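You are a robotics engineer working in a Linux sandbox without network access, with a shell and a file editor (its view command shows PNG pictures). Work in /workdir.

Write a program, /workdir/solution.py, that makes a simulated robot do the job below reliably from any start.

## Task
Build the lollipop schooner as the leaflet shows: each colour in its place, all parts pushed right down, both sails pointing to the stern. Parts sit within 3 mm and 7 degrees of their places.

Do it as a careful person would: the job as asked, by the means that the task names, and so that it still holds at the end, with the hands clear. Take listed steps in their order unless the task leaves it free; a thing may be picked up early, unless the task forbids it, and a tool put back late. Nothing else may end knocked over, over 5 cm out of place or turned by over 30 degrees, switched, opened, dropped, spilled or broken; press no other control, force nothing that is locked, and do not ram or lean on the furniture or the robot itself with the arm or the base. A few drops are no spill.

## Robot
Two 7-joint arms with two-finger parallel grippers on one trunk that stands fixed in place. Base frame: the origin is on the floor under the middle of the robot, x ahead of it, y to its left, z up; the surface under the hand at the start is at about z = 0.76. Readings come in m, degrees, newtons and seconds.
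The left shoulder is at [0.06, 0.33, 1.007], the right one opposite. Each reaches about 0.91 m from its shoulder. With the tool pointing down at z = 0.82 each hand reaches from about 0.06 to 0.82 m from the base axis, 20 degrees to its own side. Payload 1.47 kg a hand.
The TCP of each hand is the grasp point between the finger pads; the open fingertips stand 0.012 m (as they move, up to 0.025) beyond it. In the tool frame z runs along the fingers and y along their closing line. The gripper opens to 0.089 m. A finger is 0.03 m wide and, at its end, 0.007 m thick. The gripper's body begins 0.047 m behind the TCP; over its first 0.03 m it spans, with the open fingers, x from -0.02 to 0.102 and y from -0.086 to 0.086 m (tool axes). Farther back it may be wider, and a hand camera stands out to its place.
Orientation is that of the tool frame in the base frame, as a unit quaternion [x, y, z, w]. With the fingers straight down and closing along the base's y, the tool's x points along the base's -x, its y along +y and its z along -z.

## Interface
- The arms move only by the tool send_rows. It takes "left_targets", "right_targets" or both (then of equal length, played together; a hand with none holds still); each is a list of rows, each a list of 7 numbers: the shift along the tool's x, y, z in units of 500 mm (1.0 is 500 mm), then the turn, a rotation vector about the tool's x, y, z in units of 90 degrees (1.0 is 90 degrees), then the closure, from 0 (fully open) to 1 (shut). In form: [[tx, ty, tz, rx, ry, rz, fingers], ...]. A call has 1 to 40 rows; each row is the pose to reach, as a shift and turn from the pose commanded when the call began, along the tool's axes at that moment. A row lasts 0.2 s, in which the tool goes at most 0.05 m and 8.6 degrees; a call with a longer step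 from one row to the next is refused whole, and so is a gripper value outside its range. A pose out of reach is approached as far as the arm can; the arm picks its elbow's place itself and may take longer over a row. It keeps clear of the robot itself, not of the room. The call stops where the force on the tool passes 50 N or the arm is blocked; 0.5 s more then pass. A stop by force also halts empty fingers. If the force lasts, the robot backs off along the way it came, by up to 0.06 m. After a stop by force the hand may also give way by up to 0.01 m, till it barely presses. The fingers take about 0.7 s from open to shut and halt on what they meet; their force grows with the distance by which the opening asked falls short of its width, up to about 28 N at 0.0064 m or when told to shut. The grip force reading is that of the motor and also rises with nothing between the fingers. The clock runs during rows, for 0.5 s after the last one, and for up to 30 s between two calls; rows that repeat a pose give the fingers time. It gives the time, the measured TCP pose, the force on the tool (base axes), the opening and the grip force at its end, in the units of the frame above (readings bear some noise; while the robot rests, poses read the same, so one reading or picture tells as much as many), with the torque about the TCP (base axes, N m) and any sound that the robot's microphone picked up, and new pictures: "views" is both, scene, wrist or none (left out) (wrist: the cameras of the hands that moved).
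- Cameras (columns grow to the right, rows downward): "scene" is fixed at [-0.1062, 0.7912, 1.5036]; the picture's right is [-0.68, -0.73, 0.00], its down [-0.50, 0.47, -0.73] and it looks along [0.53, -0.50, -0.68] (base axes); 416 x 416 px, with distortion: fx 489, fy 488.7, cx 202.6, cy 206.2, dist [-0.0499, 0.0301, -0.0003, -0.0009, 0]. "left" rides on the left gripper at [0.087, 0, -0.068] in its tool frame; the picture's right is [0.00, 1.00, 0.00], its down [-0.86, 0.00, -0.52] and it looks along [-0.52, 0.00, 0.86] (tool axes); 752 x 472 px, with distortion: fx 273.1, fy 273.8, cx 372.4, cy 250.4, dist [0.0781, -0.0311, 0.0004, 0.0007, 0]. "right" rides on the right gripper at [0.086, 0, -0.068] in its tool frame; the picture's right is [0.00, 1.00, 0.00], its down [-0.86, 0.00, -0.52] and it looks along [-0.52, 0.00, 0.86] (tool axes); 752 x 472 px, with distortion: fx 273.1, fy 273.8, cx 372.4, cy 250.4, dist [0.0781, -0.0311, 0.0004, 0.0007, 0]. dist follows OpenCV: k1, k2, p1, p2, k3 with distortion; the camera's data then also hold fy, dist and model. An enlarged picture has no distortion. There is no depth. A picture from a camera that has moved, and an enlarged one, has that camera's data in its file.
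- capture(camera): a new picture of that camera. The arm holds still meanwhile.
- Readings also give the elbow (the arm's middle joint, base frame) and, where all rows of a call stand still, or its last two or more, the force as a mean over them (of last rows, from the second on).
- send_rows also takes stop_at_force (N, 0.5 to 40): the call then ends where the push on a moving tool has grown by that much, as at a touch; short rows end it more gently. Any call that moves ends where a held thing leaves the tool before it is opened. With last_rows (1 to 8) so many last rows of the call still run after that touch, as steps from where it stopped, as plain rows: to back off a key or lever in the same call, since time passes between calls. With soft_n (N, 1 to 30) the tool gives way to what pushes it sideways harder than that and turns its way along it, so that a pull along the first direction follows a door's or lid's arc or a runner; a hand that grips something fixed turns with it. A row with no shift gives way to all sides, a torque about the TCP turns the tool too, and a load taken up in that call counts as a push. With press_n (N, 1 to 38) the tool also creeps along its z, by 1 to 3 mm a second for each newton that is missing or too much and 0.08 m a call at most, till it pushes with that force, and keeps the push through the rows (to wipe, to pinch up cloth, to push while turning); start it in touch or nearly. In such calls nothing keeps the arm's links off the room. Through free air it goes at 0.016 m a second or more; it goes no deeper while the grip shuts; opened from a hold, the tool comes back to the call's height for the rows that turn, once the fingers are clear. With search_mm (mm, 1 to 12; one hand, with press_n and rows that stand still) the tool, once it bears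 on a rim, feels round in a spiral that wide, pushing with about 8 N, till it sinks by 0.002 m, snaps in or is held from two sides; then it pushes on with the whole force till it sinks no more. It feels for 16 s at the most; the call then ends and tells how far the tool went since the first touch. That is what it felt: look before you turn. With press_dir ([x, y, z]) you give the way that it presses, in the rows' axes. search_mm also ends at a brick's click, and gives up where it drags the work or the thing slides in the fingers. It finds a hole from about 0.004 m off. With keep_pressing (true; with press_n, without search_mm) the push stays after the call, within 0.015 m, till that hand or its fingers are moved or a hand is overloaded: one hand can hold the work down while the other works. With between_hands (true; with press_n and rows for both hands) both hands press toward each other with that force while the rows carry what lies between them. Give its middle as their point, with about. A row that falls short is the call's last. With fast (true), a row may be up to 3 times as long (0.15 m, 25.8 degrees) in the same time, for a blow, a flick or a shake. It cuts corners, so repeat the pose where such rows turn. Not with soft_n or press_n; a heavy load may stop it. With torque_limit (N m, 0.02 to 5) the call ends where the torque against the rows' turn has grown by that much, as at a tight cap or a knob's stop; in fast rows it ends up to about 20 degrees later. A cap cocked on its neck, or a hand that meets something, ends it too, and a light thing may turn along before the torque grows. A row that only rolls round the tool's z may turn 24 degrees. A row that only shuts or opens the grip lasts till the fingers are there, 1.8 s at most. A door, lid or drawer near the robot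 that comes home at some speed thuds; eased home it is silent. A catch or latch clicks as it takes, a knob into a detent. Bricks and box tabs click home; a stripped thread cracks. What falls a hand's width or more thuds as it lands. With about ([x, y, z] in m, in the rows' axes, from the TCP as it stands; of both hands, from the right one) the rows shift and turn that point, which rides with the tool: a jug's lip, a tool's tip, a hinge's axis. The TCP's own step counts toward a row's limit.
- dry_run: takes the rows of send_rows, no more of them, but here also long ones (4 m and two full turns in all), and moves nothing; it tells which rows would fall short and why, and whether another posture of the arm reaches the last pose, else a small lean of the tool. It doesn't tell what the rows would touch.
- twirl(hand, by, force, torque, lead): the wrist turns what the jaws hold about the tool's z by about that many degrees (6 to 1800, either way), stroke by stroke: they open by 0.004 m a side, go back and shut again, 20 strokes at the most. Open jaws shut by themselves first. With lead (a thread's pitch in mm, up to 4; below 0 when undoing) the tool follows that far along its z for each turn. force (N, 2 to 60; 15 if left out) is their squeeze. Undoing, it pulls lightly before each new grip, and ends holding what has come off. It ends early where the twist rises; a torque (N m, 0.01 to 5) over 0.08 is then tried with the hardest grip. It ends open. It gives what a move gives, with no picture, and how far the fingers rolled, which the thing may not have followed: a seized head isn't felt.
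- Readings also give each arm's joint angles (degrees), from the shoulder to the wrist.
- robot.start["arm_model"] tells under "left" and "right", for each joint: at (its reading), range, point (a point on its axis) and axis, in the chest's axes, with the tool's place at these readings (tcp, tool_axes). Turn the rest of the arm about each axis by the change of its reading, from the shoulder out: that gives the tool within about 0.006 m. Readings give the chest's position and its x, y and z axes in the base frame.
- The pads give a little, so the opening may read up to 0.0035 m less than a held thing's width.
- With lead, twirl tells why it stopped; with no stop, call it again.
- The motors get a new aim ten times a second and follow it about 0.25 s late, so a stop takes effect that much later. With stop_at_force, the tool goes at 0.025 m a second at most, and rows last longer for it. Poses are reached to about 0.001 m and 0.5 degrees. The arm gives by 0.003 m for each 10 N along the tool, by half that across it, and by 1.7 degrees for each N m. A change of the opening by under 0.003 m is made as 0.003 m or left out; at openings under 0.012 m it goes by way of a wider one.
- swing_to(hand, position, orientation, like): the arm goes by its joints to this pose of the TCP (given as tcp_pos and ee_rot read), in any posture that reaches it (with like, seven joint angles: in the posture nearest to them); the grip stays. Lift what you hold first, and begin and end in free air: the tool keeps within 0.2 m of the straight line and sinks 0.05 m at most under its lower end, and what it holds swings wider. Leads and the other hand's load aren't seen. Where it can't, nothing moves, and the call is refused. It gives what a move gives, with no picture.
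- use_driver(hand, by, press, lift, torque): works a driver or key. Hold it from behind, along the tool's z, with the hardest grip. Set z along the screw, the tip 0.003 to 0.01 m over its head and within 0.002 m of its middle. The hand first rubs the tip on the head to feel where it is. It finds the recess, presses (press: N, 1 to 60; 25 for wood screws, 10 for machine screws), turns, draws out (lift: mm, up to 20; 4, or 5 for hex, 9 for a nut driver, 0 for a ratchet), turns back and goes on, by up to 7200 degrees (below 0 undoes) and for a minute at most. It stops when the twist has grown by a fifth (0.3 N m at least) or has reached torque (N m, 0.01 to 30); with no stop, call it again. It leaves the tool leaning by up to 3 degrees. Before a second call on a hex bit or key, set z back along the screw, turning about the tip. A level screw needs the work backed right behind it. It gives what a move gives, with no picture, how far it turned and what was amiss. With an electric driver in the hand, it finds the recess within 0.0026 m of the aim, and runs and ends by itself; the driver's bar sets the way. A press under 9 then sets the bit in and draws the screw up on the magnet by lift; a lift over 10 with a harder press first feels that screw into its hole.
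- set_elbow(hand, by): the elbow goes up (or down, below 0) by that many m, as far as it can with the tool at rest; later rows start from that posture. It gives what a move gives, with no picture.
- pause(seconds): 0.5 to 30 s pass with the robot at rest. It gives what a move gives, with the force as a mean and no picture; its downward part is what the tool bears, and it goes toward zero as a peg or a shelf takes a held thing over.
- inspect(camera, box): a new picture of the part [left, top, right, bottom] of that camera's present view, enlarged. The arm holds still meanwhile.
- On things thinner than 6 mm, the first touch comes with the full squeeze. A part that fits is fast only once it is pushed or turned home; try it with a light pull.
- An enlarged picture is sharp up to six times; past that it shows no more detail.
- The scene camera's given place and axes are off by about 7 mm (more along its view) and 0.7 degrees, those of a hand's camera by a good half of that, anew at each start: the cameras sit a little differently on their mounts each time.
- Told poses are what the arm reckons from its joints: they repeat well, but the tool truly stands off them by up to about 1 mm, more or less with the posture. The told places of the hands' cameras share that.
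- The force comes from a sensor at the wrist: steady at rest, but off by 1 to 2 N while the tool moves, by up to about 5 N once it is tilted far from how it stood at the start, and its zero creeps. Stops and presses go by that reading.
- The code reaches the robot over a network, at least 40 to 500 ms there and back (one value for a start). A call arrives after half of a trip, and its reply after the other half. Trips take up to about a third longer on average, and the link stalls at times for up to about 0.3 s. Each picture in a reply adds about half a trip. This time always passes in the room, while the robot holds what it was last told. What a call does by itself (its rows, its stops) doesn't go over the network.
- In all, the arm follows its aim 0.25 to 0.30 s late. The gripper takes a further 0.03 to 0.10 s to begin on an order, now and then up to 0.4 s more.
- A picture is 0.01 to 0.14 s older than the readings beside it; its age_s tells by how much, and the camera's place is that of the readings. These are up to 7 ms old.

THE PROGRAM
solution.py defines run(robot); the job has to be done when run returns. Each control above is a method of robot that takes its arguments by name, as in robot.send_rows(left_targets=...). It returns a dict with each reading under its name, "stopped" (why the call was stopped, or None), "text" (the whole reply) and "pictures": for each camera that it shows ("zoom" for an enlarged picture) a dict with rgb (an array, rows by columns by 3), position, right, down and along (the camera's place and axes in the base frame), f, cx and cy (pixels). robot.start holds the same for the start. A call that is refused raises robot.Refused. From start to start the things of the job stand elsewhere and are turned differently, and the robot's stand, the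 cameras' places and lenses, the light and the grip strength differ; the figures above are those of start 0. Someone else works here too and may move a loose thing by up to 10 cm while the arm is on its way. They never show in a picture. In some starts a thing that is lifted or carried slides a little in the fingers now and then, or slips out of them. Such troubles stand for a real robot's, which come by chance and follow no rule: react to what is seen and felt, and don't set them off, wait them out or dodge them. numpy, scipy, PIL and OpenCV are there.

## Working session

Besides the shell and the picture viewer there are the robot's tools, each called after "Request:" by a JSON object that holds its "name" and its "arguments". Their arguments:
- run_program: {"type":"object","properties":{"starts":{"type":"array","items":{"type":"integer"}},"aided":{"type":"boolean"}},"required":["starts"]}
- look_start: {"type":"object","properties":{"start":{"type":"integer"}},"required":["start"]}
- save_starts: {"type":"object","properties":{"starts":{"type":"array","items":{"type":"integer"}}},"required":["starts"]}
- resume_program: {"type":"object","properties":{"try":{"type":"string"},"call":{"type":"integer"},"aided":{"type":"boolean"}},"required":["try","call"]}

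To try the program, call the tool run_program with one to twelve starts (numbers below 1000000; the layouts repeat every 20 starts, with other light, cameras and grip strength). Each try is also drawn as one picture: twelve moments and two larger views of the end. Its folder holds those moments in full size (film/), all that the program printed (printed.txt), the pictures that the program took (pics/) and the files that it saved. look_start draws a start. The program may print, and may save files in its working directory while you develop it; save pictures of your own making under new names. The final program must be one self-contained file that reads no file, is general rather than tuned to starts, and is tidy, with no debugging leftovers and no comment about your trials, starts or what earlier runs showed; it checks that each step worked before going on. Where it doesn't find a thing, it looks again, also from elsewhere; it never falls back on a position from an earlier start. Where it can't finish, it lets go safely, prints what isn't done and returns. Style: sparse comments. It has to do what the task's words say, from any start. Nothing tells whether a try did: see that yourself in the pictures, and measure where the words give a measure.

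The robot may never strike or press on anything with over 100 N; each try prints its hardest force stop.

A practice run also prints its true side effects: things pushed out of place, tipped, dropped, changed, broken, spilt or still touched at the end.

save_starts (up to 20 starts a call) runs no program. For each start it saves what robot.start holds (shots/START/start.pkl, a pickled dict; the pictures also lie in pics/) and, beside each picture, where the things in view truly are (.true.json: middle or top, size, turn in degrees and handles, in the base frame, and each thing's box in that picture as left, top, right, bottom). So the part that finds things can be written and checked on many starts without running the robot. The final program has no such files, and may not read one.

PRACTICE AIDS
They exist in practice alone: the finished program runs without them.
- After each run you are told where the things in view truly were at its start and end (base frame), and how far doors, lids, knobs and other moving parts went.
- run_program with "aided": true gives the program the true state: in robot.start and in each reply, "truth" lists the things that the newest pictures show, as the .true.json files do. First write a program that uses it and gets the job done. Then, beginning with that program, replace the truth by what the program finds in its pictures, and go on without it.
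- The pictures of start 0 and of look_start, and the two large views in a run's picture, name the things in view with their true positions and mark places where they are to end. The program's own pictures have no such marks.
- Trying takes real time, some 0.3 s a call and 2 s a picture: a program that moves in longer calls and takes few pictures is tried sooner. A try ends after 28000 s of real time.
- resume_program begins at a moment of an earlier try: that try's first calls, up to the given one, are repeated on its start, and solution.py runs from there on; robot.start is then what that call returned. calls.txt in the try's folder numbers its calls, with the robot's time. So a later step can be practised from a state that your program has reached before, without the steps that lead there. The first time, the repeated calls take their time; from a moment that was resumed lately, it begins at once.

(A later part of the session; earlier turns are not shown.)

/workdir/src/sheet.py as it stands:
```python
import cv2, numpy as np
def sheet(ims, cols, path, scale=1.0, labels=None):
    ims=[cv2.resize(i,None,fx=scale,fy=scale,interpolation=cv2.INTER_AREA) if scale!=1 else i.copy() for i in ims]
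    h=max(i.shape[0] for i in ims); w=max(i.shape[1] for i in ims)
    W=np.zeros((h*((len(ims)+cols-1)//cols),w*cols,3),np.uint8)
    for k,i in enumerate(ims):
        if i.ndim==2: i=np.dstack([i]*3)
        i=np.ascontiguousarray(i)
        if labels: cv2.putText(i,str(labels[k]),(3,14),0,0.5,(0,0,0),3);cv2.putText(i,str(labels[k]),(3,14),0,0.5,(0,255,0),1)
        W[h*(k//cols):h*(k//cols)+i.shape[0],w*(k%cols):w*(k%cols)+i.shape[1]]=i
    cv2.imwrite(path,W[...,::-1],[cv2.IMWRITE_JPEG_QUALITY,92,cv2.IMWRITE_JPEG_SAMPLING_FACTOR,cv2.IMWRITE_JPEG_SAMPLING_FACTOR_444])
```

```bash
cd /workdir; cat src/a_math.py src/b_kin.py src/c_shapes.py
```

```text
import functools
import itertools

import cv2
import numpy as np
from scipy.linalg import block_diag
from scipy.spatial import ConvexHull
from scipy.spatial.transform import Rotation

MM = 0.001
X, Y, Z = np.eye(3)
SIDES = ('left', 'right')


class Trouble(Exception):
    pass


# ---------------------------------------------------------------- poses

def unit(v):
    v = np.asarray(v, float)
    return v / np.maximum(np.linalg.norm(v, axis=-1, keepdims=True), 1e-12)


def pose(p=(0, 0, 0), R=None):
    T = np.eye(4)
    T[:3, 3] = p
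    if R is not None:
        T[:3, :3] = R
    return T


def turn(axis, degrees):
    return pose(R=Rotation.from_rotvec(unit(axis) * np.radians(degrees)).as_matrix())


def twist(v):
    return pose(v[:3], cv2.Rodrigues(np.array(v[3:6], float))[0])


def inv(T):
    return pose(-T[:3, :3].T @ T[:3, 3], T[:3, :3].T)


def apply(T, pts):
    return np.asarray(pts, float) @ T[:3, :3].T + T[:3, 3]


def shifted(T, d):
    return pose(T[:3, 3] + d, T[:3, :3])


def frame(p, z, y):
    z = unit(z)
    y = unit(y - z * np.dot(y, z))
    return pose(p, np.column_stack([np.cross(y, z), y, z]))


def rotvec(R):
    return Rotation.from_matrix(R).as_rotvec()


def angle(a, b):
    return np.degrees(np.arccos(np.clip(np.dot(unit(a), unit(b)), -1, 1)))


def gap(A, B):
    """Distance (m) and turn (degrees) between two poses."""
    return np.linalg.norm(A[:3, 3] - B[:3, 3]), np.degrees(np.linalg.norm(rotvec(A[:3, :3].T @ B[:3, :3])))


def blend(A, B, t):
    w = rotvec(A[:3, :3].T @ B[:3, :3])
    return pose(A[:3, 3] + t * (B[:3, 3] - A[:3, 3]), A[:3, :3] @ Rotation.from_rotvec(w * t).as_matrix())


def heading(v):
    return np.degrees(np.arctan2(v[1], v[0]))


def level(degrees):
    return np.array([np.cos(np.radians(degrees)), np.sin(np.radians(degrees)), 0.0])


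def aligning(a, b):
    """The smallest turn that takes direction a to direction b."""
    axis = np.cross(a, b)
    if np.linalg.norm(axis) < 1e-9:
        axis = np.cross(a, [0.6, 0.64, 0.48])
    return turn(axis, angle(a, b))


def about(point, T):
    return pose(point) @ T @ pose(-np.asarray(point))


# ---------------------------------------------------------------- arm kinematics

def spins(axis, a):
    """Rotation matrices about the y (1) or z (2) axis."""
    R = np.zeros(a.shape + (3, 3))
    i, j = (axis + 1) % 3, (axis + 2) % 3
    R[..., axis, axis] = 1
    R[..., i, i] = R[..., j, j] = np.cos(a)
    R[..., j, i] = np.sin(a)
    R[..., i, j] = -R[..., j, i]
    return R


def wrap(a):
    return (a + np.pi) % (2 * np.pi) - np.pi


class Chain:
    """A seven-joint arm whose axes alternate between z and y when all joints are at zero."""

    def __init__(self, model, chest):
        self.at = np.radians(model['at'])
        self.lo, self.hi = np.radians(model['range']).T
        self.points = apply(chest, model['point'])
        self.axes = unit(np.array(model['axis']) @ chest[:3, :3].T)
        self.tool = chest @ pose(model['tcp'], Rotation.from_matrix(np.array(model['tool_axes']).T).as_matrix())
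        self.skews = [np.cross(np.eye(3), a) for a in self.axes]
        T, points, axes = (a[0] for a in self.forward(np.zeros(7)))
        self.signs = np.sign(axes.sum(1))
        self.shoulder, self.rest = points[1], T[:3, :3]
        self.upper, self.lower, self.hand = points[3] - points[1], points[5] - points[3], T[:3, 3] - points[5]

    def forward(self, q):
        """Tool poses, joint points and joint axes for postures q (n, 7)."""
        q = np.atleast_2d(q) - self.at
        R, t = np.broadcast_to(np.eye(3), (len(q), 3, 3)), np.zeros((len(q), 3))
        points, axes = np.empty((len(q), 7, 3)), np.empty((len(q), 7, 3))
        for i, K in enumerate(self.skews):
            points[:, i], axes[:, i] = R @ self.points[i] + t, R @ self.axes[i]
            R = R @ (np.eye(3) + np.sin(q[:, i, None, None]) * K + (1 - np.cos(q[:, i, None, None])) * (K @ K))
            t = points[:, i] - R @ self.points[i]
        T = np.zeros((len(q), 4, 4))
        T[:, :3, :3], T[:, :3, 3], T[:, 3, 3] = R @ self.tool[:3, :3], R @ self.tool[:3, 3] + t, 1
        return T, points, axes

    def track(self, targets, q, steps=12):
        """Postures near q that reach the targets, and whether they do."""
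        q = np.array(q, float)
        for k in range(steps + 1):
            T, points, axes = self.forward(q)
            D = targets[:, :3, :3] @ T[:, :3, :3].transpose(0, 2, 1)
            e = np.hstack([targets[:, :3, 3] - T[:, :3, 3], 0.3 * Rotation.from_matrix(D).as_rotvec()])
            size = np.linalg.norm(e, axis=1)
            if k == steps or size.max() < 1e-4:
                return q, size < 1e-3
            J = np.concatenate([np.cross(axes, T[:, None, :3, 3] - points), 0.3 * axes], 2)
            e *= np.minimum(1, 0.15 / np.maximum(size, 1e-9))[:, None]
            A = J.transpose(0, 2, 1) @ J + 2e-4 * np.eye(6)
            q = np.clip(q + (J @ np.linalg.solve(A, e[..., None]))[..., 0], self.lo, self.hi)

    def postures(self, T, step=5):
        """The postures that reach T, sampled over the last joint, with their strain, easiest first."""
        q7 = np.radians(np.arange(-170, 170.1, step))
        R6 = T[:3, :3] @ self.rest.T @ spins(2, -q7)
        w = T[:3, 3] - R6 @ self.hand - self.shoulder
        a, b = np.linalg.norm(self.upper), np.linalg.norm(self.lower)
        bend = ((w * w).sum(1) - a * a - b * b) / (2 * a * b)
        ok = np.abs(bend) < 1
        q7, R6, w, bend = q7[ok], R6[ok], w[ok], np.arccos(bend[ok])
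        q4 = bend + np.arctan2(self.upper[0], self.upper[2]) - np.arctan2(self.lower[0], self.lower[2])
        R4, n = spins(1, q4), unit(w)
        v = self.upper + R4 @ self.lower
        base = spins(2, np.arctan2(n[:, 1], n[:, 0])) @ spins(1, np.arccos(n[:, 2]) - np.arctan2(v[:, 0], v[:, 2]))
        a5, a6 = (base @ R4)[:, :, 2], R6[:, :, 1]
        C = (a5 * n).sum(1) * (a6 * n).sum(1)
        A, B = (a5 * a6).sum(1) - C, (np.cross(n, a5) * a6).sum(1)
        c = -C / np.maximum(np.hypot(A, B), 1e-9)
        k = np.tile(np.flatnonzero(np.abs(c) < 1), 2)
        if not len(k):
            return np.zeros((0, 7)), np.zeros(0)
        swivel = wrap(np.arctan2(B, A)[k] + np.repeat([1, -1], len(k) // 2) * np.arccos(c[k]))
        R3 = Rotation.from_rotvec(n[k] * swivel[:, None]).as_matrix() @ base[k]
        W = (R3 @ R4[k]).transpose(0, 2, 1) @ R6[k]
        q = np.column_stack([np.arctan2(R3[:, 1, 2], R3[:, 0, 2]), np.arccos(np.clip(R3[:, 2, 2], -1, 1)),
                             np.arctan2(R3[:, 2, 1], -R3[:, 2, 0]), q4[k], np.arctan2(-W[:, 0, 1], W[:, 1, 1]),
                             np.arctan2(-W[:, 2, 0], W[:, 2, 2]), q7[k]])
        other = np.column_stack([wrap(q[:, 0] + np.pi), -q[:, 1], wrap(q[:, 2] + np.pi), q[:, 3:]])
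        q, swivel = np.vstack([q, other]) * self.signs, np.tile(swivel, 2)
        strain = self.strain(q) + (swivel / 0.9) ** 2
        order = np.argsort(strain)
        order = order[strain[order] < 8]
        return q[order], strain[order]

    def strain(self, q):
        room = np.degrees(np.minimum(q - self.lo, self.hi - q))
        room[:, 3] = np.minimum(room[:, 3], np.degrees(q[:, 3]) - 28)
        cost = (np.maximum(0, 1 - room / 35) ** 2).sum(1) * 3 + 0.15 * (q[:, 2] ** 2 + 0.3 * q[:, 4] ** 2)
        return np.where(room.min(1) < 8, np.inf, cost)


# ---------------------------------------------------------------- shapes (millimetres)

ANY, RED, TEAL, YELLOW, BLUE, WHITE, BROWN, WOOD, NAVY, DARK, CLOTH = range(11)


class Piece:
    """A convex solid of one colour. The edges of a rough piece are not used for fitting."""

    def __init__(self, points, colour, rough=False):
        points = np.array(points, float) * MM
        self.hull = hull = ConvexHull(points)
        self.colour, self.rough = colour, rough
        self.corners = points[hull.vertices]
        self.planes = np.unique(hull.equations.round(7), axis=0)
        self.middle = (points.min(0) + points.max(0)) / 2
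        self.radius = np.linalg.norm(points - self.middle, axis=1).max()

    def depth(self, points):
        return (points @ self.planes[:, :3].T + self.planes[:, 3]).max(1)

    def edges(self, spacing):
        """Rows of point, tangent and the normals of the two faces that meet there."""
        hull, rows = self.hull, []
        for i, (face, neighbours) in enumerate(zip(hull.simplices, hull.neighbors)):
            for k, j in enumerate(neighbours):
                n0, n1 = hull.equations[i, :3], hull.equations[j, :3]
                if i < j and n0 @ n1 < 0.99999:
                    a, b = hull.points[np.delete(face, k)]
                    n = int(np.linalg.norm(b - a) / spacing) + 1
                    t = (np.arange(n)[:, None] + 0.5) / n
                    rows.append(np.hstack([a + t * (b - a), np.tile(np.r_[unit(b - a), n0, n1], (n, 1))]))
        return np.vstack(rows)

    def skin(self, spacing, rng):
        """Rows of point and normal, about `spacing` apart."""
        tri = self.hull.points[self.hull.simplices]
        area = np.cumsum(np.linalg.norm(np.cross(tri[:, 1] - tri[:, 0], tri[:, 2] - tri[:, 0]), axis=1) / 2)
        k = np.searchsorted(area, np.arange(rng.random() * spacing ** 2, area[-1], spacing ** 2))
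        return np.hstack([(rng.dirichlet([1, 1, 1], len(k))[..., None] * tri[k]).sum(1), self.hull.equations[k, :3]])


def thin_out(points, cell):
    return np.unique(np.floor(points / cell).astype(int), axis=0, return_index=True)[1]


class Shape:
    def __init__(self, pieces, grain=2.0, round_=False):
        self.pieces, self.grain, self.round = pieces, grain * MM, round_
        self.corners = np.vstack([p.corners for p in pieces])
        self.middle = (self.corners.min(0) + self.corners.max(0)) / 2
        self.radius = np.linalg.norm(self.corners - self.middle, axis=1).max()

    def edges(self):
        return np.vstack([p.edges(min(self.grain, 4 * MM) / 2) for p in self.pieces if not p.rough])

    def skin(self):
        """Rows of point, normal and colour on the outer surface."""
        rng, rows = np.random.default_rng(0), []
        for piece in self.pieces:
            s = piece.skin(self.grain, rng)
            for other in self.pieces:
                if other is not piece and len(s):
                    s = s[other.depth(s[:, :3] + 2e-5 * s[:, 3:]) > 0]
            rows.append(np.column_stack([s, np.full(len(s), piece.colour)]))
        return np.vstack(rows)

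    def cloud(self):
        points = np.vstack([p.edges(3 * MM)[:, :3] for p in self.pieces] + [self.skin[:, :3]])
        return points[thin_out(points, max(3 * MM, self.grain / 2))]

    def cast(self, origin, rays, far, colour):
        """Shortens the rays (`far`) that hit this shape and notes the colour; returns which they are."""
        def passing(index, middle, radius):
            along = rays[index] @ (middle - origin)
            return index[(np.sum((middle - origin) ** 2) - along ** 2 < radius ** 2) & (along - radius < far[index])]

        hits = np.zeros(len(rays), bool)
        near = passing(np.arange(len(rays)), self.middle, self.radius)
        for piece in self.pieces if len(near) else []:
            k = passing(near, piece.middle, piece.radius)
            if len(k):
                slope = rays[k] @ piece.planes[:, :3].T + 1e-12
                t = -(piece.planes[:, :3] @ origin + piece.planes[:, 3]) / slope
                enter, leave = np.where(slope < 0, t, -9).max(1), np.where(slope > 0, t, 9).min(1)
                ok = (enter < leave) & (enter > 0.005) & (enter < far[k])
                far[k[ok]], colour[k[ok]], hits[k[ok]] = enter[ok], piece.colour, True
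        return hits


def box(xs, ys, zs):
    return list(itertools.product(xs, ys, zs))


def lathe(profile, x=0, y=0, sides=24):
    a = np.arange(sides) * 2 * np.pi / sides
    grow = 2 / (1 + np.cos(np.pi / sides))
    return [(x + grow * r * np.cos(t), y + grow * r * np.sin(t), z) for r, z in profile for t in a]


def rod(r, z0, z1, x=0, y=0, sides=24):
    return lathe([(r, z0), (r, z1)], x, y, sides)


def plate(outline, half):
    return [(x, y, z) for x, z in outline for y in (-half, half)]


def bevelled(xs, ys, zs, r):
    inner = [(a + r, b - r) for a, b in (xs, ys, zs)]
    return box(xs, inner[1], inner[2]) + box(inner[0], ys, inner[2]) + box(inner[0], inner[1], zs)


def hole(r, x, y, z):
    return Piece(rod(r, z - 0.3, z + 0.04, x, y, 20), DARK)


# The hull's frame: origin on the deck at the main mast's hole, x to the bow.
DECK = 50
HOLES = [(-110, 0, 3.9), (0, 0, 4.9), (102, 0, 4.9), (22, 33, 2.4), (22, -33, 2.4), (70, 33, 2.4), (70, -33, 2.4)]


def hull_shape():
    outline = [(-124, 34), (-86, 44), (-26, 50), (34, 50), (84, 45), (124, 32.5), (174, 2)]

    def ring(z, k=1.0, j=1.0):
        return [(25 + j * (x - 25), s * k * y, z) for x, y in outline for s in (-1, 1)]

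    pieces = [Piece(ring(0) + ring(-2.5), WOOD), Piece(ring(-2.5) + ring(-29, 0.97, 0.99), NAVY, True),
              Piece(ring(-29, 0.97, 0.99) + ring(-DECK, 0.72, 0.88), RED, True)]
    pieces += [Piece(rod(4, 0, 9, x), WOOD, True) for x in (-72, -46)]
    return Shape(pieces + [hole(r, x, y, 0) for x, y, r in HOLES], 7)


def rudder_shape():
    return Shape([Piece(bevelled((-25, 13), (-7, 7), (0, 16), 1), RED),
                  Piece(plate([(-17, 0.5), (-25, 0.5), (-41, -22), (-41, -38), (-17, -38)], 3), RED),
                  Piece(lathe([(3.5, 0.5), (3.5, -17), (2, -18.5)]), WOOD)])


def cabin_shape():
    pieces = [Piece(box((-24, 24), (-18, 18), (0, 22)), WHITE), Piece(bevelled((-27, 27), (-21, 21), (22, 26), 0.5), BROWN),
              Piece(lathe([(7.5, 26), (7.5, 33.5), (6, 35)]), BROWN)]
    for x in (-14, 0, 14):
        pieces.append(Piece([(x + a, z, 11 + b) for a, b, z in rod(4.5, -18.2, 18.2, sides=16)], NAVY))
    return Shape(pieces, 3)


def buoy_shape():
    pieces, tube = [], np.radians(np.arange(0, 360, 22.5))
    for k in range(20):
        points = [(14 + 6.05 * np.cos(t)) * level(18 * j) + Z * (6 + 6.05 * np.sin(t)) for t in tube for j in (k, k + 1)]
        pieces.append(Piece(points, RED if k % 5 < 2 else WHITE))
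    return Shape(pieces)


def mast_shape():
    return Shape([Piece(lathe([(3, -18), (4.5, -16), (4.5, 0)]), WOOD, True), Piece(rod(8, 0, 47), BROWN),
                  Piece(lathe([(5, 47), (5, 153), (3.5, 155)]), BROWN),
                  Piece(lathe([(2.5, 155), (2.5, 168), (1, 170)]), YELLOW)], 3, True)


def lollipop_shape(colour):
    def zone(a, b, n):
        return lathe([(13.03 * np.cos(t), 13.03 * np.sin(t)) for t in np.radians(np.linspace(a, b, n))])

    return Shape([Piece(zone(19, 88, 7), colour), Piece(zone(-19, 19, 4), WHITE), Piece(zone(-88, -19, 7), colour),
                  Piece(lathe([(2, -12), (2, -64), (1.2, -65)], sides=16), WHITE)], round_=True)


def sail_shape(foot, colour, stripe):
    def strip(z0, z1):
        rear = np.interp([z0, z1], [6, 98], [-foot, -13])
        return [(-8.5, z0), (-8.5, z1), (rear[0], z0), (rear[1], z1)]

    pieces = [Piece(rod(9, 0, 50), colour), Piece(rod(5.5, -0.04, 50.04), ANY),
              Piece(plate(strip(6, 98) + strip(0, 6), 1.5), colour)]
    return Shape(pieces + [Piece(plate(strip(z, z + 9), 1.7), stripe) for z in (16.5, 36.5, 56.5)], 3.5)


def pennant_shape(colour):
    return Shape([Piece(lathe([(7, 0), (7, 19), (5, 21)]), colour),
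                  Piece(plate([(-6.5, 2), (-6.5, 19), (-40, 11), (-40, 10)], 1), colour)], 1.5)


def board_shape(fittings):
    return Shape([Piece(box((-120, 120), (-135, 135), (-9, 0)), WOOD)] + fittings, 9)


def lollipop_board():
    pieces = [Piece(box((60, 92), (-112, 112), (0, 22)), WOOD), Piece(box((-68, -28), (-122, -82), (0, 42)), WOOD)]
    return board_shape(pieces + [hole(2.4, 76, y, 22) for y in (-90, -30, 30, 90)] + [hole(3.9, -48, -102, 42)])


def rigging_board():
    pieces = [Piece(box((-88, -52), (-78, 42), (0, 22)), WOOD)]
    pieces += [Piece(rod(5, 0, 36, x, -100, 12), WOOD, True) for x in (10, 75)]
    return board_shape(pieces + [Piece(rod(2.5, 0, 15, x, 62, 12), WOOD, True) for x in (10, 75)])


def tip_reach(width):
    """How far the fingertips stand beyond the TCP."""
    return (np.sqrt(55 ** 2 - (width / MM / 2 - 8.9) ** 2) - 30) * MM


@functools.lru_cache(64)
def hand_shape(width):
    w, tip = width / MM / 2, tip_reach(width) / MM
    pieces = [Piece(box((-21, 21), (-48, 48), (-47,)) + box((-37, 37), (-50, 50), (-185,)), ANY, True)]
    for s in (-1, 1):
        pieces += [Piece(box((-16, 16), (s * (w + 2), s * (w + 7)), (tip - 42, tip)), DARK),
                   Piece(box((-15, 15), (s * w, s * (w + 2)), (tip - 41, tip - 1)), DARK),
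                   Piece(box((-9, 9), (s * (w + 7), s * (w + 14)), (tip - 42, tip - 12)), DARK, True),
                   Piece(box((-16, 16), (s * (w + 2), s * (w + 19)), (tip - 40,))
                         + box((-16, 16), (s * (10 + w / 2), s * (w + 48)), (-50,)), DARK, True)]
    return Shape(pieces, 3)


SHAPES = {
    'hull': hull_shape(), 'lollipop board': lollipop_board(), 'rigging board': rigging_board(),
    'rudder': rudder_shape(), 'cabin': cabin_shape(), 'lifebuoy': buoy_shape(), 'mast': mast_shape(),
    'red lollipop': lollipop_shape(RED), 'teal lollipop': lollipop_shape(TEAL),
    'white sail': sail_shape(92, WHITE, NAVY), 'red sail': sail_shape(72, RED, WHITE),
    'blue pennant': pennant_shape(BLUE), 'yellow pennant': pennant_shape(YELLOW)}


class Thing:
    def __init__(self, kind, T, shape=None):
        self.kind, self.T, self.shape = kind, T, shape or SHAPES[kind]

    @property
    def middle(self):
        return apply(self.T, self.shape.middle)
```

```bash
cd /workdir; cat src/d_vision.py; cat tools.py src/tools.py 2>/dev/null; cat dev1.py src/dev1.py 2>/dev/null; cat sheet.py meas.py 2>/dev/null
```

```text
# ---------------------------------------------------------------- pictures

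# Colour, then mean and spread of log(R/G), log(B/G) and log(brightest channel).
PALETTE = [
    (RED, 1.35, -0.2, 5.1, 0.3, 0.2, 0.5), (RED, 0.9, -0.15, 5.4, 0.2, 0.12, 0.2),
    (BROWN, 0.62, -0.6, 4.9, 0.14, 0.25, 0.45), (BROWN, 0.42, -0.6, 5.45, 0.08, 0.3, 0.12),
    (WOOD, 0.25, -0.55, 5.2, 0.1, 0.15, 0.35), (WOOD, 0.07, -0.5, 5.55, 0.07, 0.17, 0.05),
    (YELLOW, 0.22, -1.6, 5.3, 0.15, 0.4, 0.35), (TEAL, -1.05, 0.03, 5.1, 0.4, 0.1, 0.4),
    (BLUE, -0.85, 0.38, 5.25, 0.25, 0.12, 0.3), (CLOTH, -1.55, 0.68, 4.9, 0.35, 0.17, 0.35),
    (WHITE, 0.04, -0.08, 5.35, 0.08, 0.13, 0.3), (NAVY, -0.05, 0.7, 4.5, 0.2, 0.3, 0.6),
    (DARK, 0.1, -0.1, 3.6, 0.25, 0.25, 0.55)]


def colour_features(rgb):
    c = np.log(rgb + 8.0)
    return np.stack([c[..., 0] - c[..., 1], c[..., 2] - c[..., 1], c.max(-1)], -1)


def colour_table():
    """For each RGB cell, how likely each colour is."""
    features = colour_features(np.indices((64, 64, 64)).reshape(3, -1).T * 4 + 2)
    table = np.full((len(features), CLOTH + 1), 1e-6, np.float32)
    table[:, ANY] = 0.01
    for colour, *numbers in PALETTE:
        mean, spread = np.reshape(numbers, (2, 3))
        table[:, colour] += (1 + (((features - mean) / spread) ** 2).sum(1) / 12) ** -7.5 / spread.prod() / 16
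    return table / table.sum(1, keepdims=True)


COLOURS = colour_table()


def colour_cell(rgb):
    c = np.clip(rgb, 0, 255).astype(np.int32) >> 2
    return (c[..., 0] << 12) + (c[..., 1] << 6) + c[..., 2]


def camera_pose(picture):
    axes = np.column_stack([picture['right'], picture['down'], picture['along']])
    return pose(picture['position'], Rotation.from_matrix(axes).as_matrix())


def sample(image, uv):
    shape = uv.shape[:-1]
    uv = np.resize(uv.astype(np.float32), (int(np.prod(shape)) // 1000 + 1, 1000, 2))
    values = cv2.remap(image, uv, None, cv2.INTER_LINEAR, borderMode=cv2.BORDER_REPLICATE)
    return values.reshape(-1, *image.shape[2:])[:int(np.prod(shape))].reshape(shape + image.shape[2:])


class View:
    def __init__(self, picture, T, side=None, hands=()):
        self.T, self.side, self.hands = T, side, list(hands)
        self.f = np.array([picture['f'], picture.get('fy', picture['f'])])
        self.centre = np.array([picture['cx'], picture['cy']])
        self.dist = np.array(picture.get('dist', np.zeros(5)), float)
        self.rgb = cv2.GaussianBlur(np.asarray(picture['rgb'], np.float32), (0, 0), 0.6)
        self.size = np.array(self.rgb.shape[1::-1])

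    @property
    def eye(self):
        return self.T[:3, 3]

    def project(self, points):
        """Pixels of world points, and their depths."""
        v = (points - self.eye) @ self.T[:3, :3]
        p = np.clip(v[..., :2] / np.maximum(v[..., 2:], 1e-3), -1.9, 1.9)
        if self.dist.any():
            k1, k2, p1, p2, k3 = self.dist
            x, y = p[..., 0], p[..., 1]
            r = np.minimum(x * x + y * y, 3)
            g = 1 + r * (k1 + r * (k2 + r * k3))
            p = np.stack([x * g + 2 * p1 * x * y + p2 * (r + 2 * x * x), y * g + 2 * p2 * x * y + p1 * (r + 2 * y * y)], -1)
        return p * self.f + self.centre, v[..., 2]

    def rays(self, uv):
        p = (np.reshape(uv, (-1, 2)) - self.centre) / self.f
        if self.dist.any():
            p = cv2.undistortPoints(p[:, None], np.eye(3), self.dist)[:, 0]
        return unit(np.column_stack([p, np.ones(len(p))])) @ self.T[:3, :3].T

    def on_level(self, uv, z):
        rays = self.rays(uv)
        return self.eye + rays * ((z - self.eye[2]) / np.minimum(rays[:, 2], -1e-3))[:, None]

    def inside(self, uv, margin=2):
        return ((uv > margin) & (uv < self.size - 1 - margin)).all(-1)

    def cast(self, rays, things):
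        """Distance, colour and index of the thing that each ray meets."""
        far, colour, which = np.full(len(rays), 9.0), np.zeros(len(rays), int), np.full(len(rays), -1)
        for i, thing in enumerate(list(things) + self.hands):
            which[thing.shape.cast(apply(inv(thing.T), self.eye), rays @ thing.T[:3, :3], far, colour)] = i
        return far, colour, which


def outline(thing, view, scene, count=260):
    """The thing's visible colour edges: points in its frame, picture normals and the colours either side."""
    E = thing.shape.edges
    to_eye = unit(apply(inv(thing.T), view.eye) - E[:, :3])
    a, b = (E[:, 6:9] * to_eye).sum(1), (E[:, 9:] * to_eye).sum(1)
    E = E[np.maximum(a, b) > 0]
    a, b = a[np.maximum(a, b) > 0], b[np.maximum(a, b) > 0]
    E = E[(a * b < 0) | ((E[:, 6:9] * E[:, 9:]).sum(1) < 0.6)]
    points = apply(thing.T, E[:, :3])
    uv, depth = view.project(points)
    along = view.project(points + 1e-4 * E[:, 3:6] @ thing.T[:3, :3].T)[0] - uv
    ok = view.inside(uv, 4) & (depth > 0.02)
    if not ok.any():
        return np.zeros((0, 3)), np.zeros((0, 2)), np.zeros((0, 2), int)
    E, points, uv, normal = E[ok], points[ok], uv[ok], unit(along[ok])[:, ::-1] * [1, -1]
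    k = thin_out(uv, 2.0)
    E, points, uv, normal = E[k], points[k], uv[k], normal[k]
    reach = np.linalg.norm(points - view.eye, axis=1)
    things = [thing] + [t for t in scene if t is not thing]
    offsets = np.array([-1.6, -0.4, 0.4, 1.6])[:, None, None]
    far, colour, which = (v.reshape(4, -1) for v in view.cast(view.rays(uv + offsets * normal), things))
    own = (which == 0) & (np.abs(far - reach) < 0.004)
    hidden = (which > 0) & (far < reach - 0.001)
    ok = ((own[1] | own[2]) & ~hidden.any(0) & (colour[1] != colour[2])
          & (colour[0] == colour[1]) & (colour[2] == colour[3]))
    k = np.flatnonzero(ok)
    k = k[np.unique(np.linspace(0, len(k) - 1, min(count, len(k))).astype(int))]
    return E[k, :3], normal[k], colour[1:3, k].T


def edge_candidates(view, uv, normal, colours, reach):
    """For each search line, the offsets (px) and merits of the three likeliest edges."""
    s = np.arange(-reach - 3, reach + 4)
    line = uv[:, None] + s[None, :, None] * normal[:, None]
    side = normal[:, None, ::-1] * [1, -1]
    rgb = (sample(view.rgb, line) + sample(view.rgb, line + side) + sample(view.rgb, line - side)) / 3
    slope = np.linalg.norm(rgb[:, 2:] - rgb[:, :-2], axis=2)
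    before, here, after = slope[:, 1:-3], slope[:, 2:-2], slope[:, 3:-1]
    offset = s[3:-3] + np.clip(0.5 * (after - before) / np.maximum(2 * here - before - after, 1e-3), -0.5, 0.5)
    cells = colour_cell(rgb)
    A, B = (COLOURS[cells, colours[:, k, None]] * (colours[:, k, None] != ANY) for k in (0, 1))

    def match(mine, theirs, known, a, b):
        mine, theirs = np.maximum(mine[:, a], mine[:, b]), np.minimum(theirs[:, a], theirs[:, b])
        return 0.1 + 0.9 * np.maximum(mine, (1 - theirs) * np.where(known, 0.35, 1)[:, None])

    merit = match(A, B, colours[:, 0] != ANY, np.s_[:-6], np.s_[1:-5]) * match(B, A, colours[:, 1] != ANY, np.s_[6:], np.s_[5:-1])
    contrast = here / (rgb[:, 3:-3].max(2) + 40)
    merit *= (here >= before) * (here > after) * contrast ** 2 / (contrast ** 2 + 0.1 ** 2) * view.inside(line[:, 3:-3])
    best = np.argsort(-merit, axis=1)[:, :3]
    return np.take_along_axis(offset, best, 1), np.take_along_axis(merit, best, 1)


def spread(shift, degrees, axes=None):
    """Information matrix of a pose that is known to `shift` mm and `degrees`, along and about the axes."""
    sigma = np.r_[np.broadcast_to(shift, 3) * MM, np.radians(np.broadcast_to(degrees, 3))]
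    R = np.kron(np.eye(2), np.eye(3) if axes is None else axes[:3, :3])
    return R @ np.diag(sigma ** -2.0) @ R.T


def fit(priors, views, scene, ranges=(4, 2, 1)):
    """Moves the things (keys of `priors`) till their edges meet those in the views.

    All views but the first may shift a little as well. Sets each thing's support and covariance.
    """
    things = list(priors)
    movers = things + list(views[1:])
    prior = block_diag(*priors.values(), *[spread(0.6, 0.06)] * (len(views) - 1))
    scene = things + [t for t in scene if t not in priors]
    total = np.zeros(len(prior))
    for span in ranges:
        rows = []
        for v, view in enumerate(views):
            for i, thing in enumerate(things):
                points, normal, colours = outline(thing, view, scene)
                if len(points) < 6:
                    continue
                points = apply(thing.T, points)
                uv, depth = view.project(points)
                g = np.stack([((view.project(points + 1e-4 * e)[0] - uv) * normal).sum(1) / 1e-4 for e in np.eye(3)], 1)
                J = np.zeros((len(points), len(prior)))
                J[:, 6 * i:6 * i + 6] = np.hstack([g, np.cross(points - thing.middle, g)])
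                if v:
                    k = 6 * (len(things) + v - 1)
                    J[:, k:k + 6] = -np.hstack([g, np.cross(points - view.eye, g)])
                reach = int(np.clip(span * MM * view.f[0] / np.median(depth), 3, 45))
                offsets, merits = edge_candidates(view, uv, normal, colours, reach)
                rows.append((J, offsets, merits, np.full(len(J), reach), np.full(len(J), i)))
        if not rows:
            rows = [(np.zeros((1, len(prior))), np.zeros((1, 3)), np.zeros((1, 3)), np.ones(1), np.full(1, -1))]
        J, offsets, merits, reach, owner = (np.concatenate(c) for c in zip(*rows))
        step = np.zeros(len(prior))
        for share in (0.6, 0.6, 0.45, 0.3, 0.3, 0.2, 0.15, 0.1):
            sigma = np.maximum(share * reach, 0.9)
            w = merits * np.exp(-0.5 * ((offsets - (J @ step)[:, None]) / sigma[:, None]) ** 2)
            held = w.sum(1) / (w.sum(1) + 0.12)
            aim = (w * offsets).sum(1) / (w.sum(1) + 1e-9)
            weight = held / (2.0 * np.sqrt(sigma)) ** 2
            H = J.T @ (J * weight[:, None]) + prior
            step = np.linalg.solve(H, J.T @ (weight * aim) - prior @ total)
        total += step
        for k, mover in enumerate(movers):
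            centre = mover.middle if k < len(things) else mover.eye
            mover.T = about(centre, twist(step[6 * k:6 * k + 6])) @ mover.T
    covariance = np.linalg.inv(H)
    for i, thing in enumerate(things):
        thing.lines = int((owner == i).sum())
        thing.support = held[owner == i].sum() / max(thing.lines, 1)
        thing.covariance = covariance[6 * i:6 * i + 6, 6 * i:6 * i + 6]
from scipy.optimize import least_squares
import pickle,sys,glob,json,time,os
sys.path.insert(0,'/workdir/src')
from sheet import *
for f in sorted(glob.glob('/workdir/src/[a-y]_*.py')): exec(compile(open(f).read(),f,'exec'))
np.set_printoptions(precision=2,suppress=True,linewidth=200)
def overlay(view,things,scene=None,zoom=1,count=2000,crop=None):
    im=np.clip(view.rgb,0,255).astype('uint8'); im=cv2.resize(im,None,fx=zoom,fy=zoom,interpolation=cv2.INTER_CUBIC) if zoom!=1 else im.copy()
    U=[]
    for t in things:
        P,n,c=outline(t,view,scene if scene is not None else things,count)
        if not len(P): continue
        uv=(view.project(apply(t.T,P))[0]+0.5)*zoom-0.5; U.append(uv)
        for u in np.round(uv).astype(int): im[max(u[1]-(zoom>2),0):u[1]+1,max(u[0]-(zoom>2),0):u[0]+1]=(0,255,0)
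    if crop and U:
        U=np.vstack(U); c=(U.min(0)+U.max(0))/2; return cv2.getRectSubPix(im,crop,(float(round(c[0]))+.5,float(round(c[1]))+.5))
    return im
def wire(im,view,thing,zoom=1,col=(255,0,255)):
    for p in thing.shape.pieces:
        E=p.edges(0.002); E=E[(E[:,6:9]*E[:,9:]).sum(1)<0.6]
        uv=(view.project(apply(thing.T,E[:,:3]))[0]+0.5)*zoom-0.5
        for u in np.round(uv).astype(int):
            if 0<=u[0]<im.shape[1] and 0<=u[1]<im.shape[0]: im[u[1],u[0]]=col
    return im
NAMES={'boat hull':'hull','red rudder':'rudder','white cabin':'cabin','small lifebuoy':'lifebuoy'}
MOUNT0=frame([0.0864,0,-0.0682],[-0.517,0,0.856],[-0.856,0,-0.517])
import pickle, time
np.set_printoptions(precision=4,suppress=True,linewidth=200)
MOUNT=frame([0.0866,0,-0.0683],[-0.517,0,0.856],[-0.856,0,-0.517])
LOG=[]
class Arm:
    def __init__(s, robot, side):
        s.r, s.side = robot, side; s.o=S=robot.start; s.g=0.0
        s.chain=Chain(S['arm_model'][side],pose(S['chest position'],np.array(S['chest axes']).T))
    @property
    def T(s): return pose(s.o[s.side+'_tcp_pos'],Rotation.from_quat(s.o[s.side+'_ee_rot']).as_matrix())
    @property
    def q(s): return np.radians(s.o[s.side+'_joint angles'])
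    def rows(s,rows,**kw):
        s.o = s.r.send_rows(**{s.side + '_targets': [list(map(float,r)) for r in rows]}, **kw); return s.o
    def line(s, T, step=0.045, hold=1, **kw):
        D=inv(s.T)@T; d=D[:3,3]; w=np.degrees(rotvec(D[:3,:3]))
        n = int(max(np.linalg.norm(d) / step, np.linalg.norm(w) / 8, 0)) + 1
        rows = [list(d * k / n / 0.5) + list(w * k / n / 90) + [s.g] for k in range(1, n + 1)]
        rows+=[rows[-1]]*hold
        return s.rows(rows,**kw)
    def grip(s,g):
        s.g=g; return s.rows([[0]*6+[g]])
    def swing(s,T,q=None):
        if q is None:
            Q,c=s.chain.postures(T)
            q=Q[np.argmin(c+0.1*((Q-s.q)**2).sum(1))]
        t=s.o['time']
        s.o=s.r.swing_to(hand=s.side,position=T[:3,3].tolist(),orientation=Rotation.from_matrix(T[:3,:3]).as_quat().tolist(),like=np.degrees(q).tolist())
        print('swing',s.side,np.array(gap(T,s.T)),np.degrees(s.q-q).round(1),s.o['stopped'],round(s.o['time']-t,1))
    def look(s, t, yaw, tilt, dist):
        z=-Z*np.cos(np.radians(tilt))+level(yaw)*np.sin(np.radians(tilt))
        C=frame(np.array(t)-z*dist,z,np.cross(z,level(yaw+90)))
        s.swing(C@inv(MOUNT))
    def shot(s, name, t=None, size=None):
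        if t is None: o=s.r.capture(camera=s.side)
        else:
            v=apply(inv(s.T@MOUNT),t); u=372.4+273*v[0]/v[2]; w=250.4+273*v[1]/v[2]
            h=max(273*size/v[2]/2,39)
            o=s.r.inspect(camera=s.side,box=[int(max(0,u-h*1.59)),int(max(0,w-h)),int(min(751,u+h*1.59)),int(min(471,w+h))])
        p=list(o['pictures'].values())[0]
        LOG.append(dict(name=name,side=s.side,pic=p,T=s.T,truth=o.get('truth'),w=s.o[s.side+'_gripper_width'],q=s.q,o={k:v for k,v in s.o.items() if k not in('pictures','truth')}))
        pickle.dump(LOG,open('log.pkl','wb'))
```

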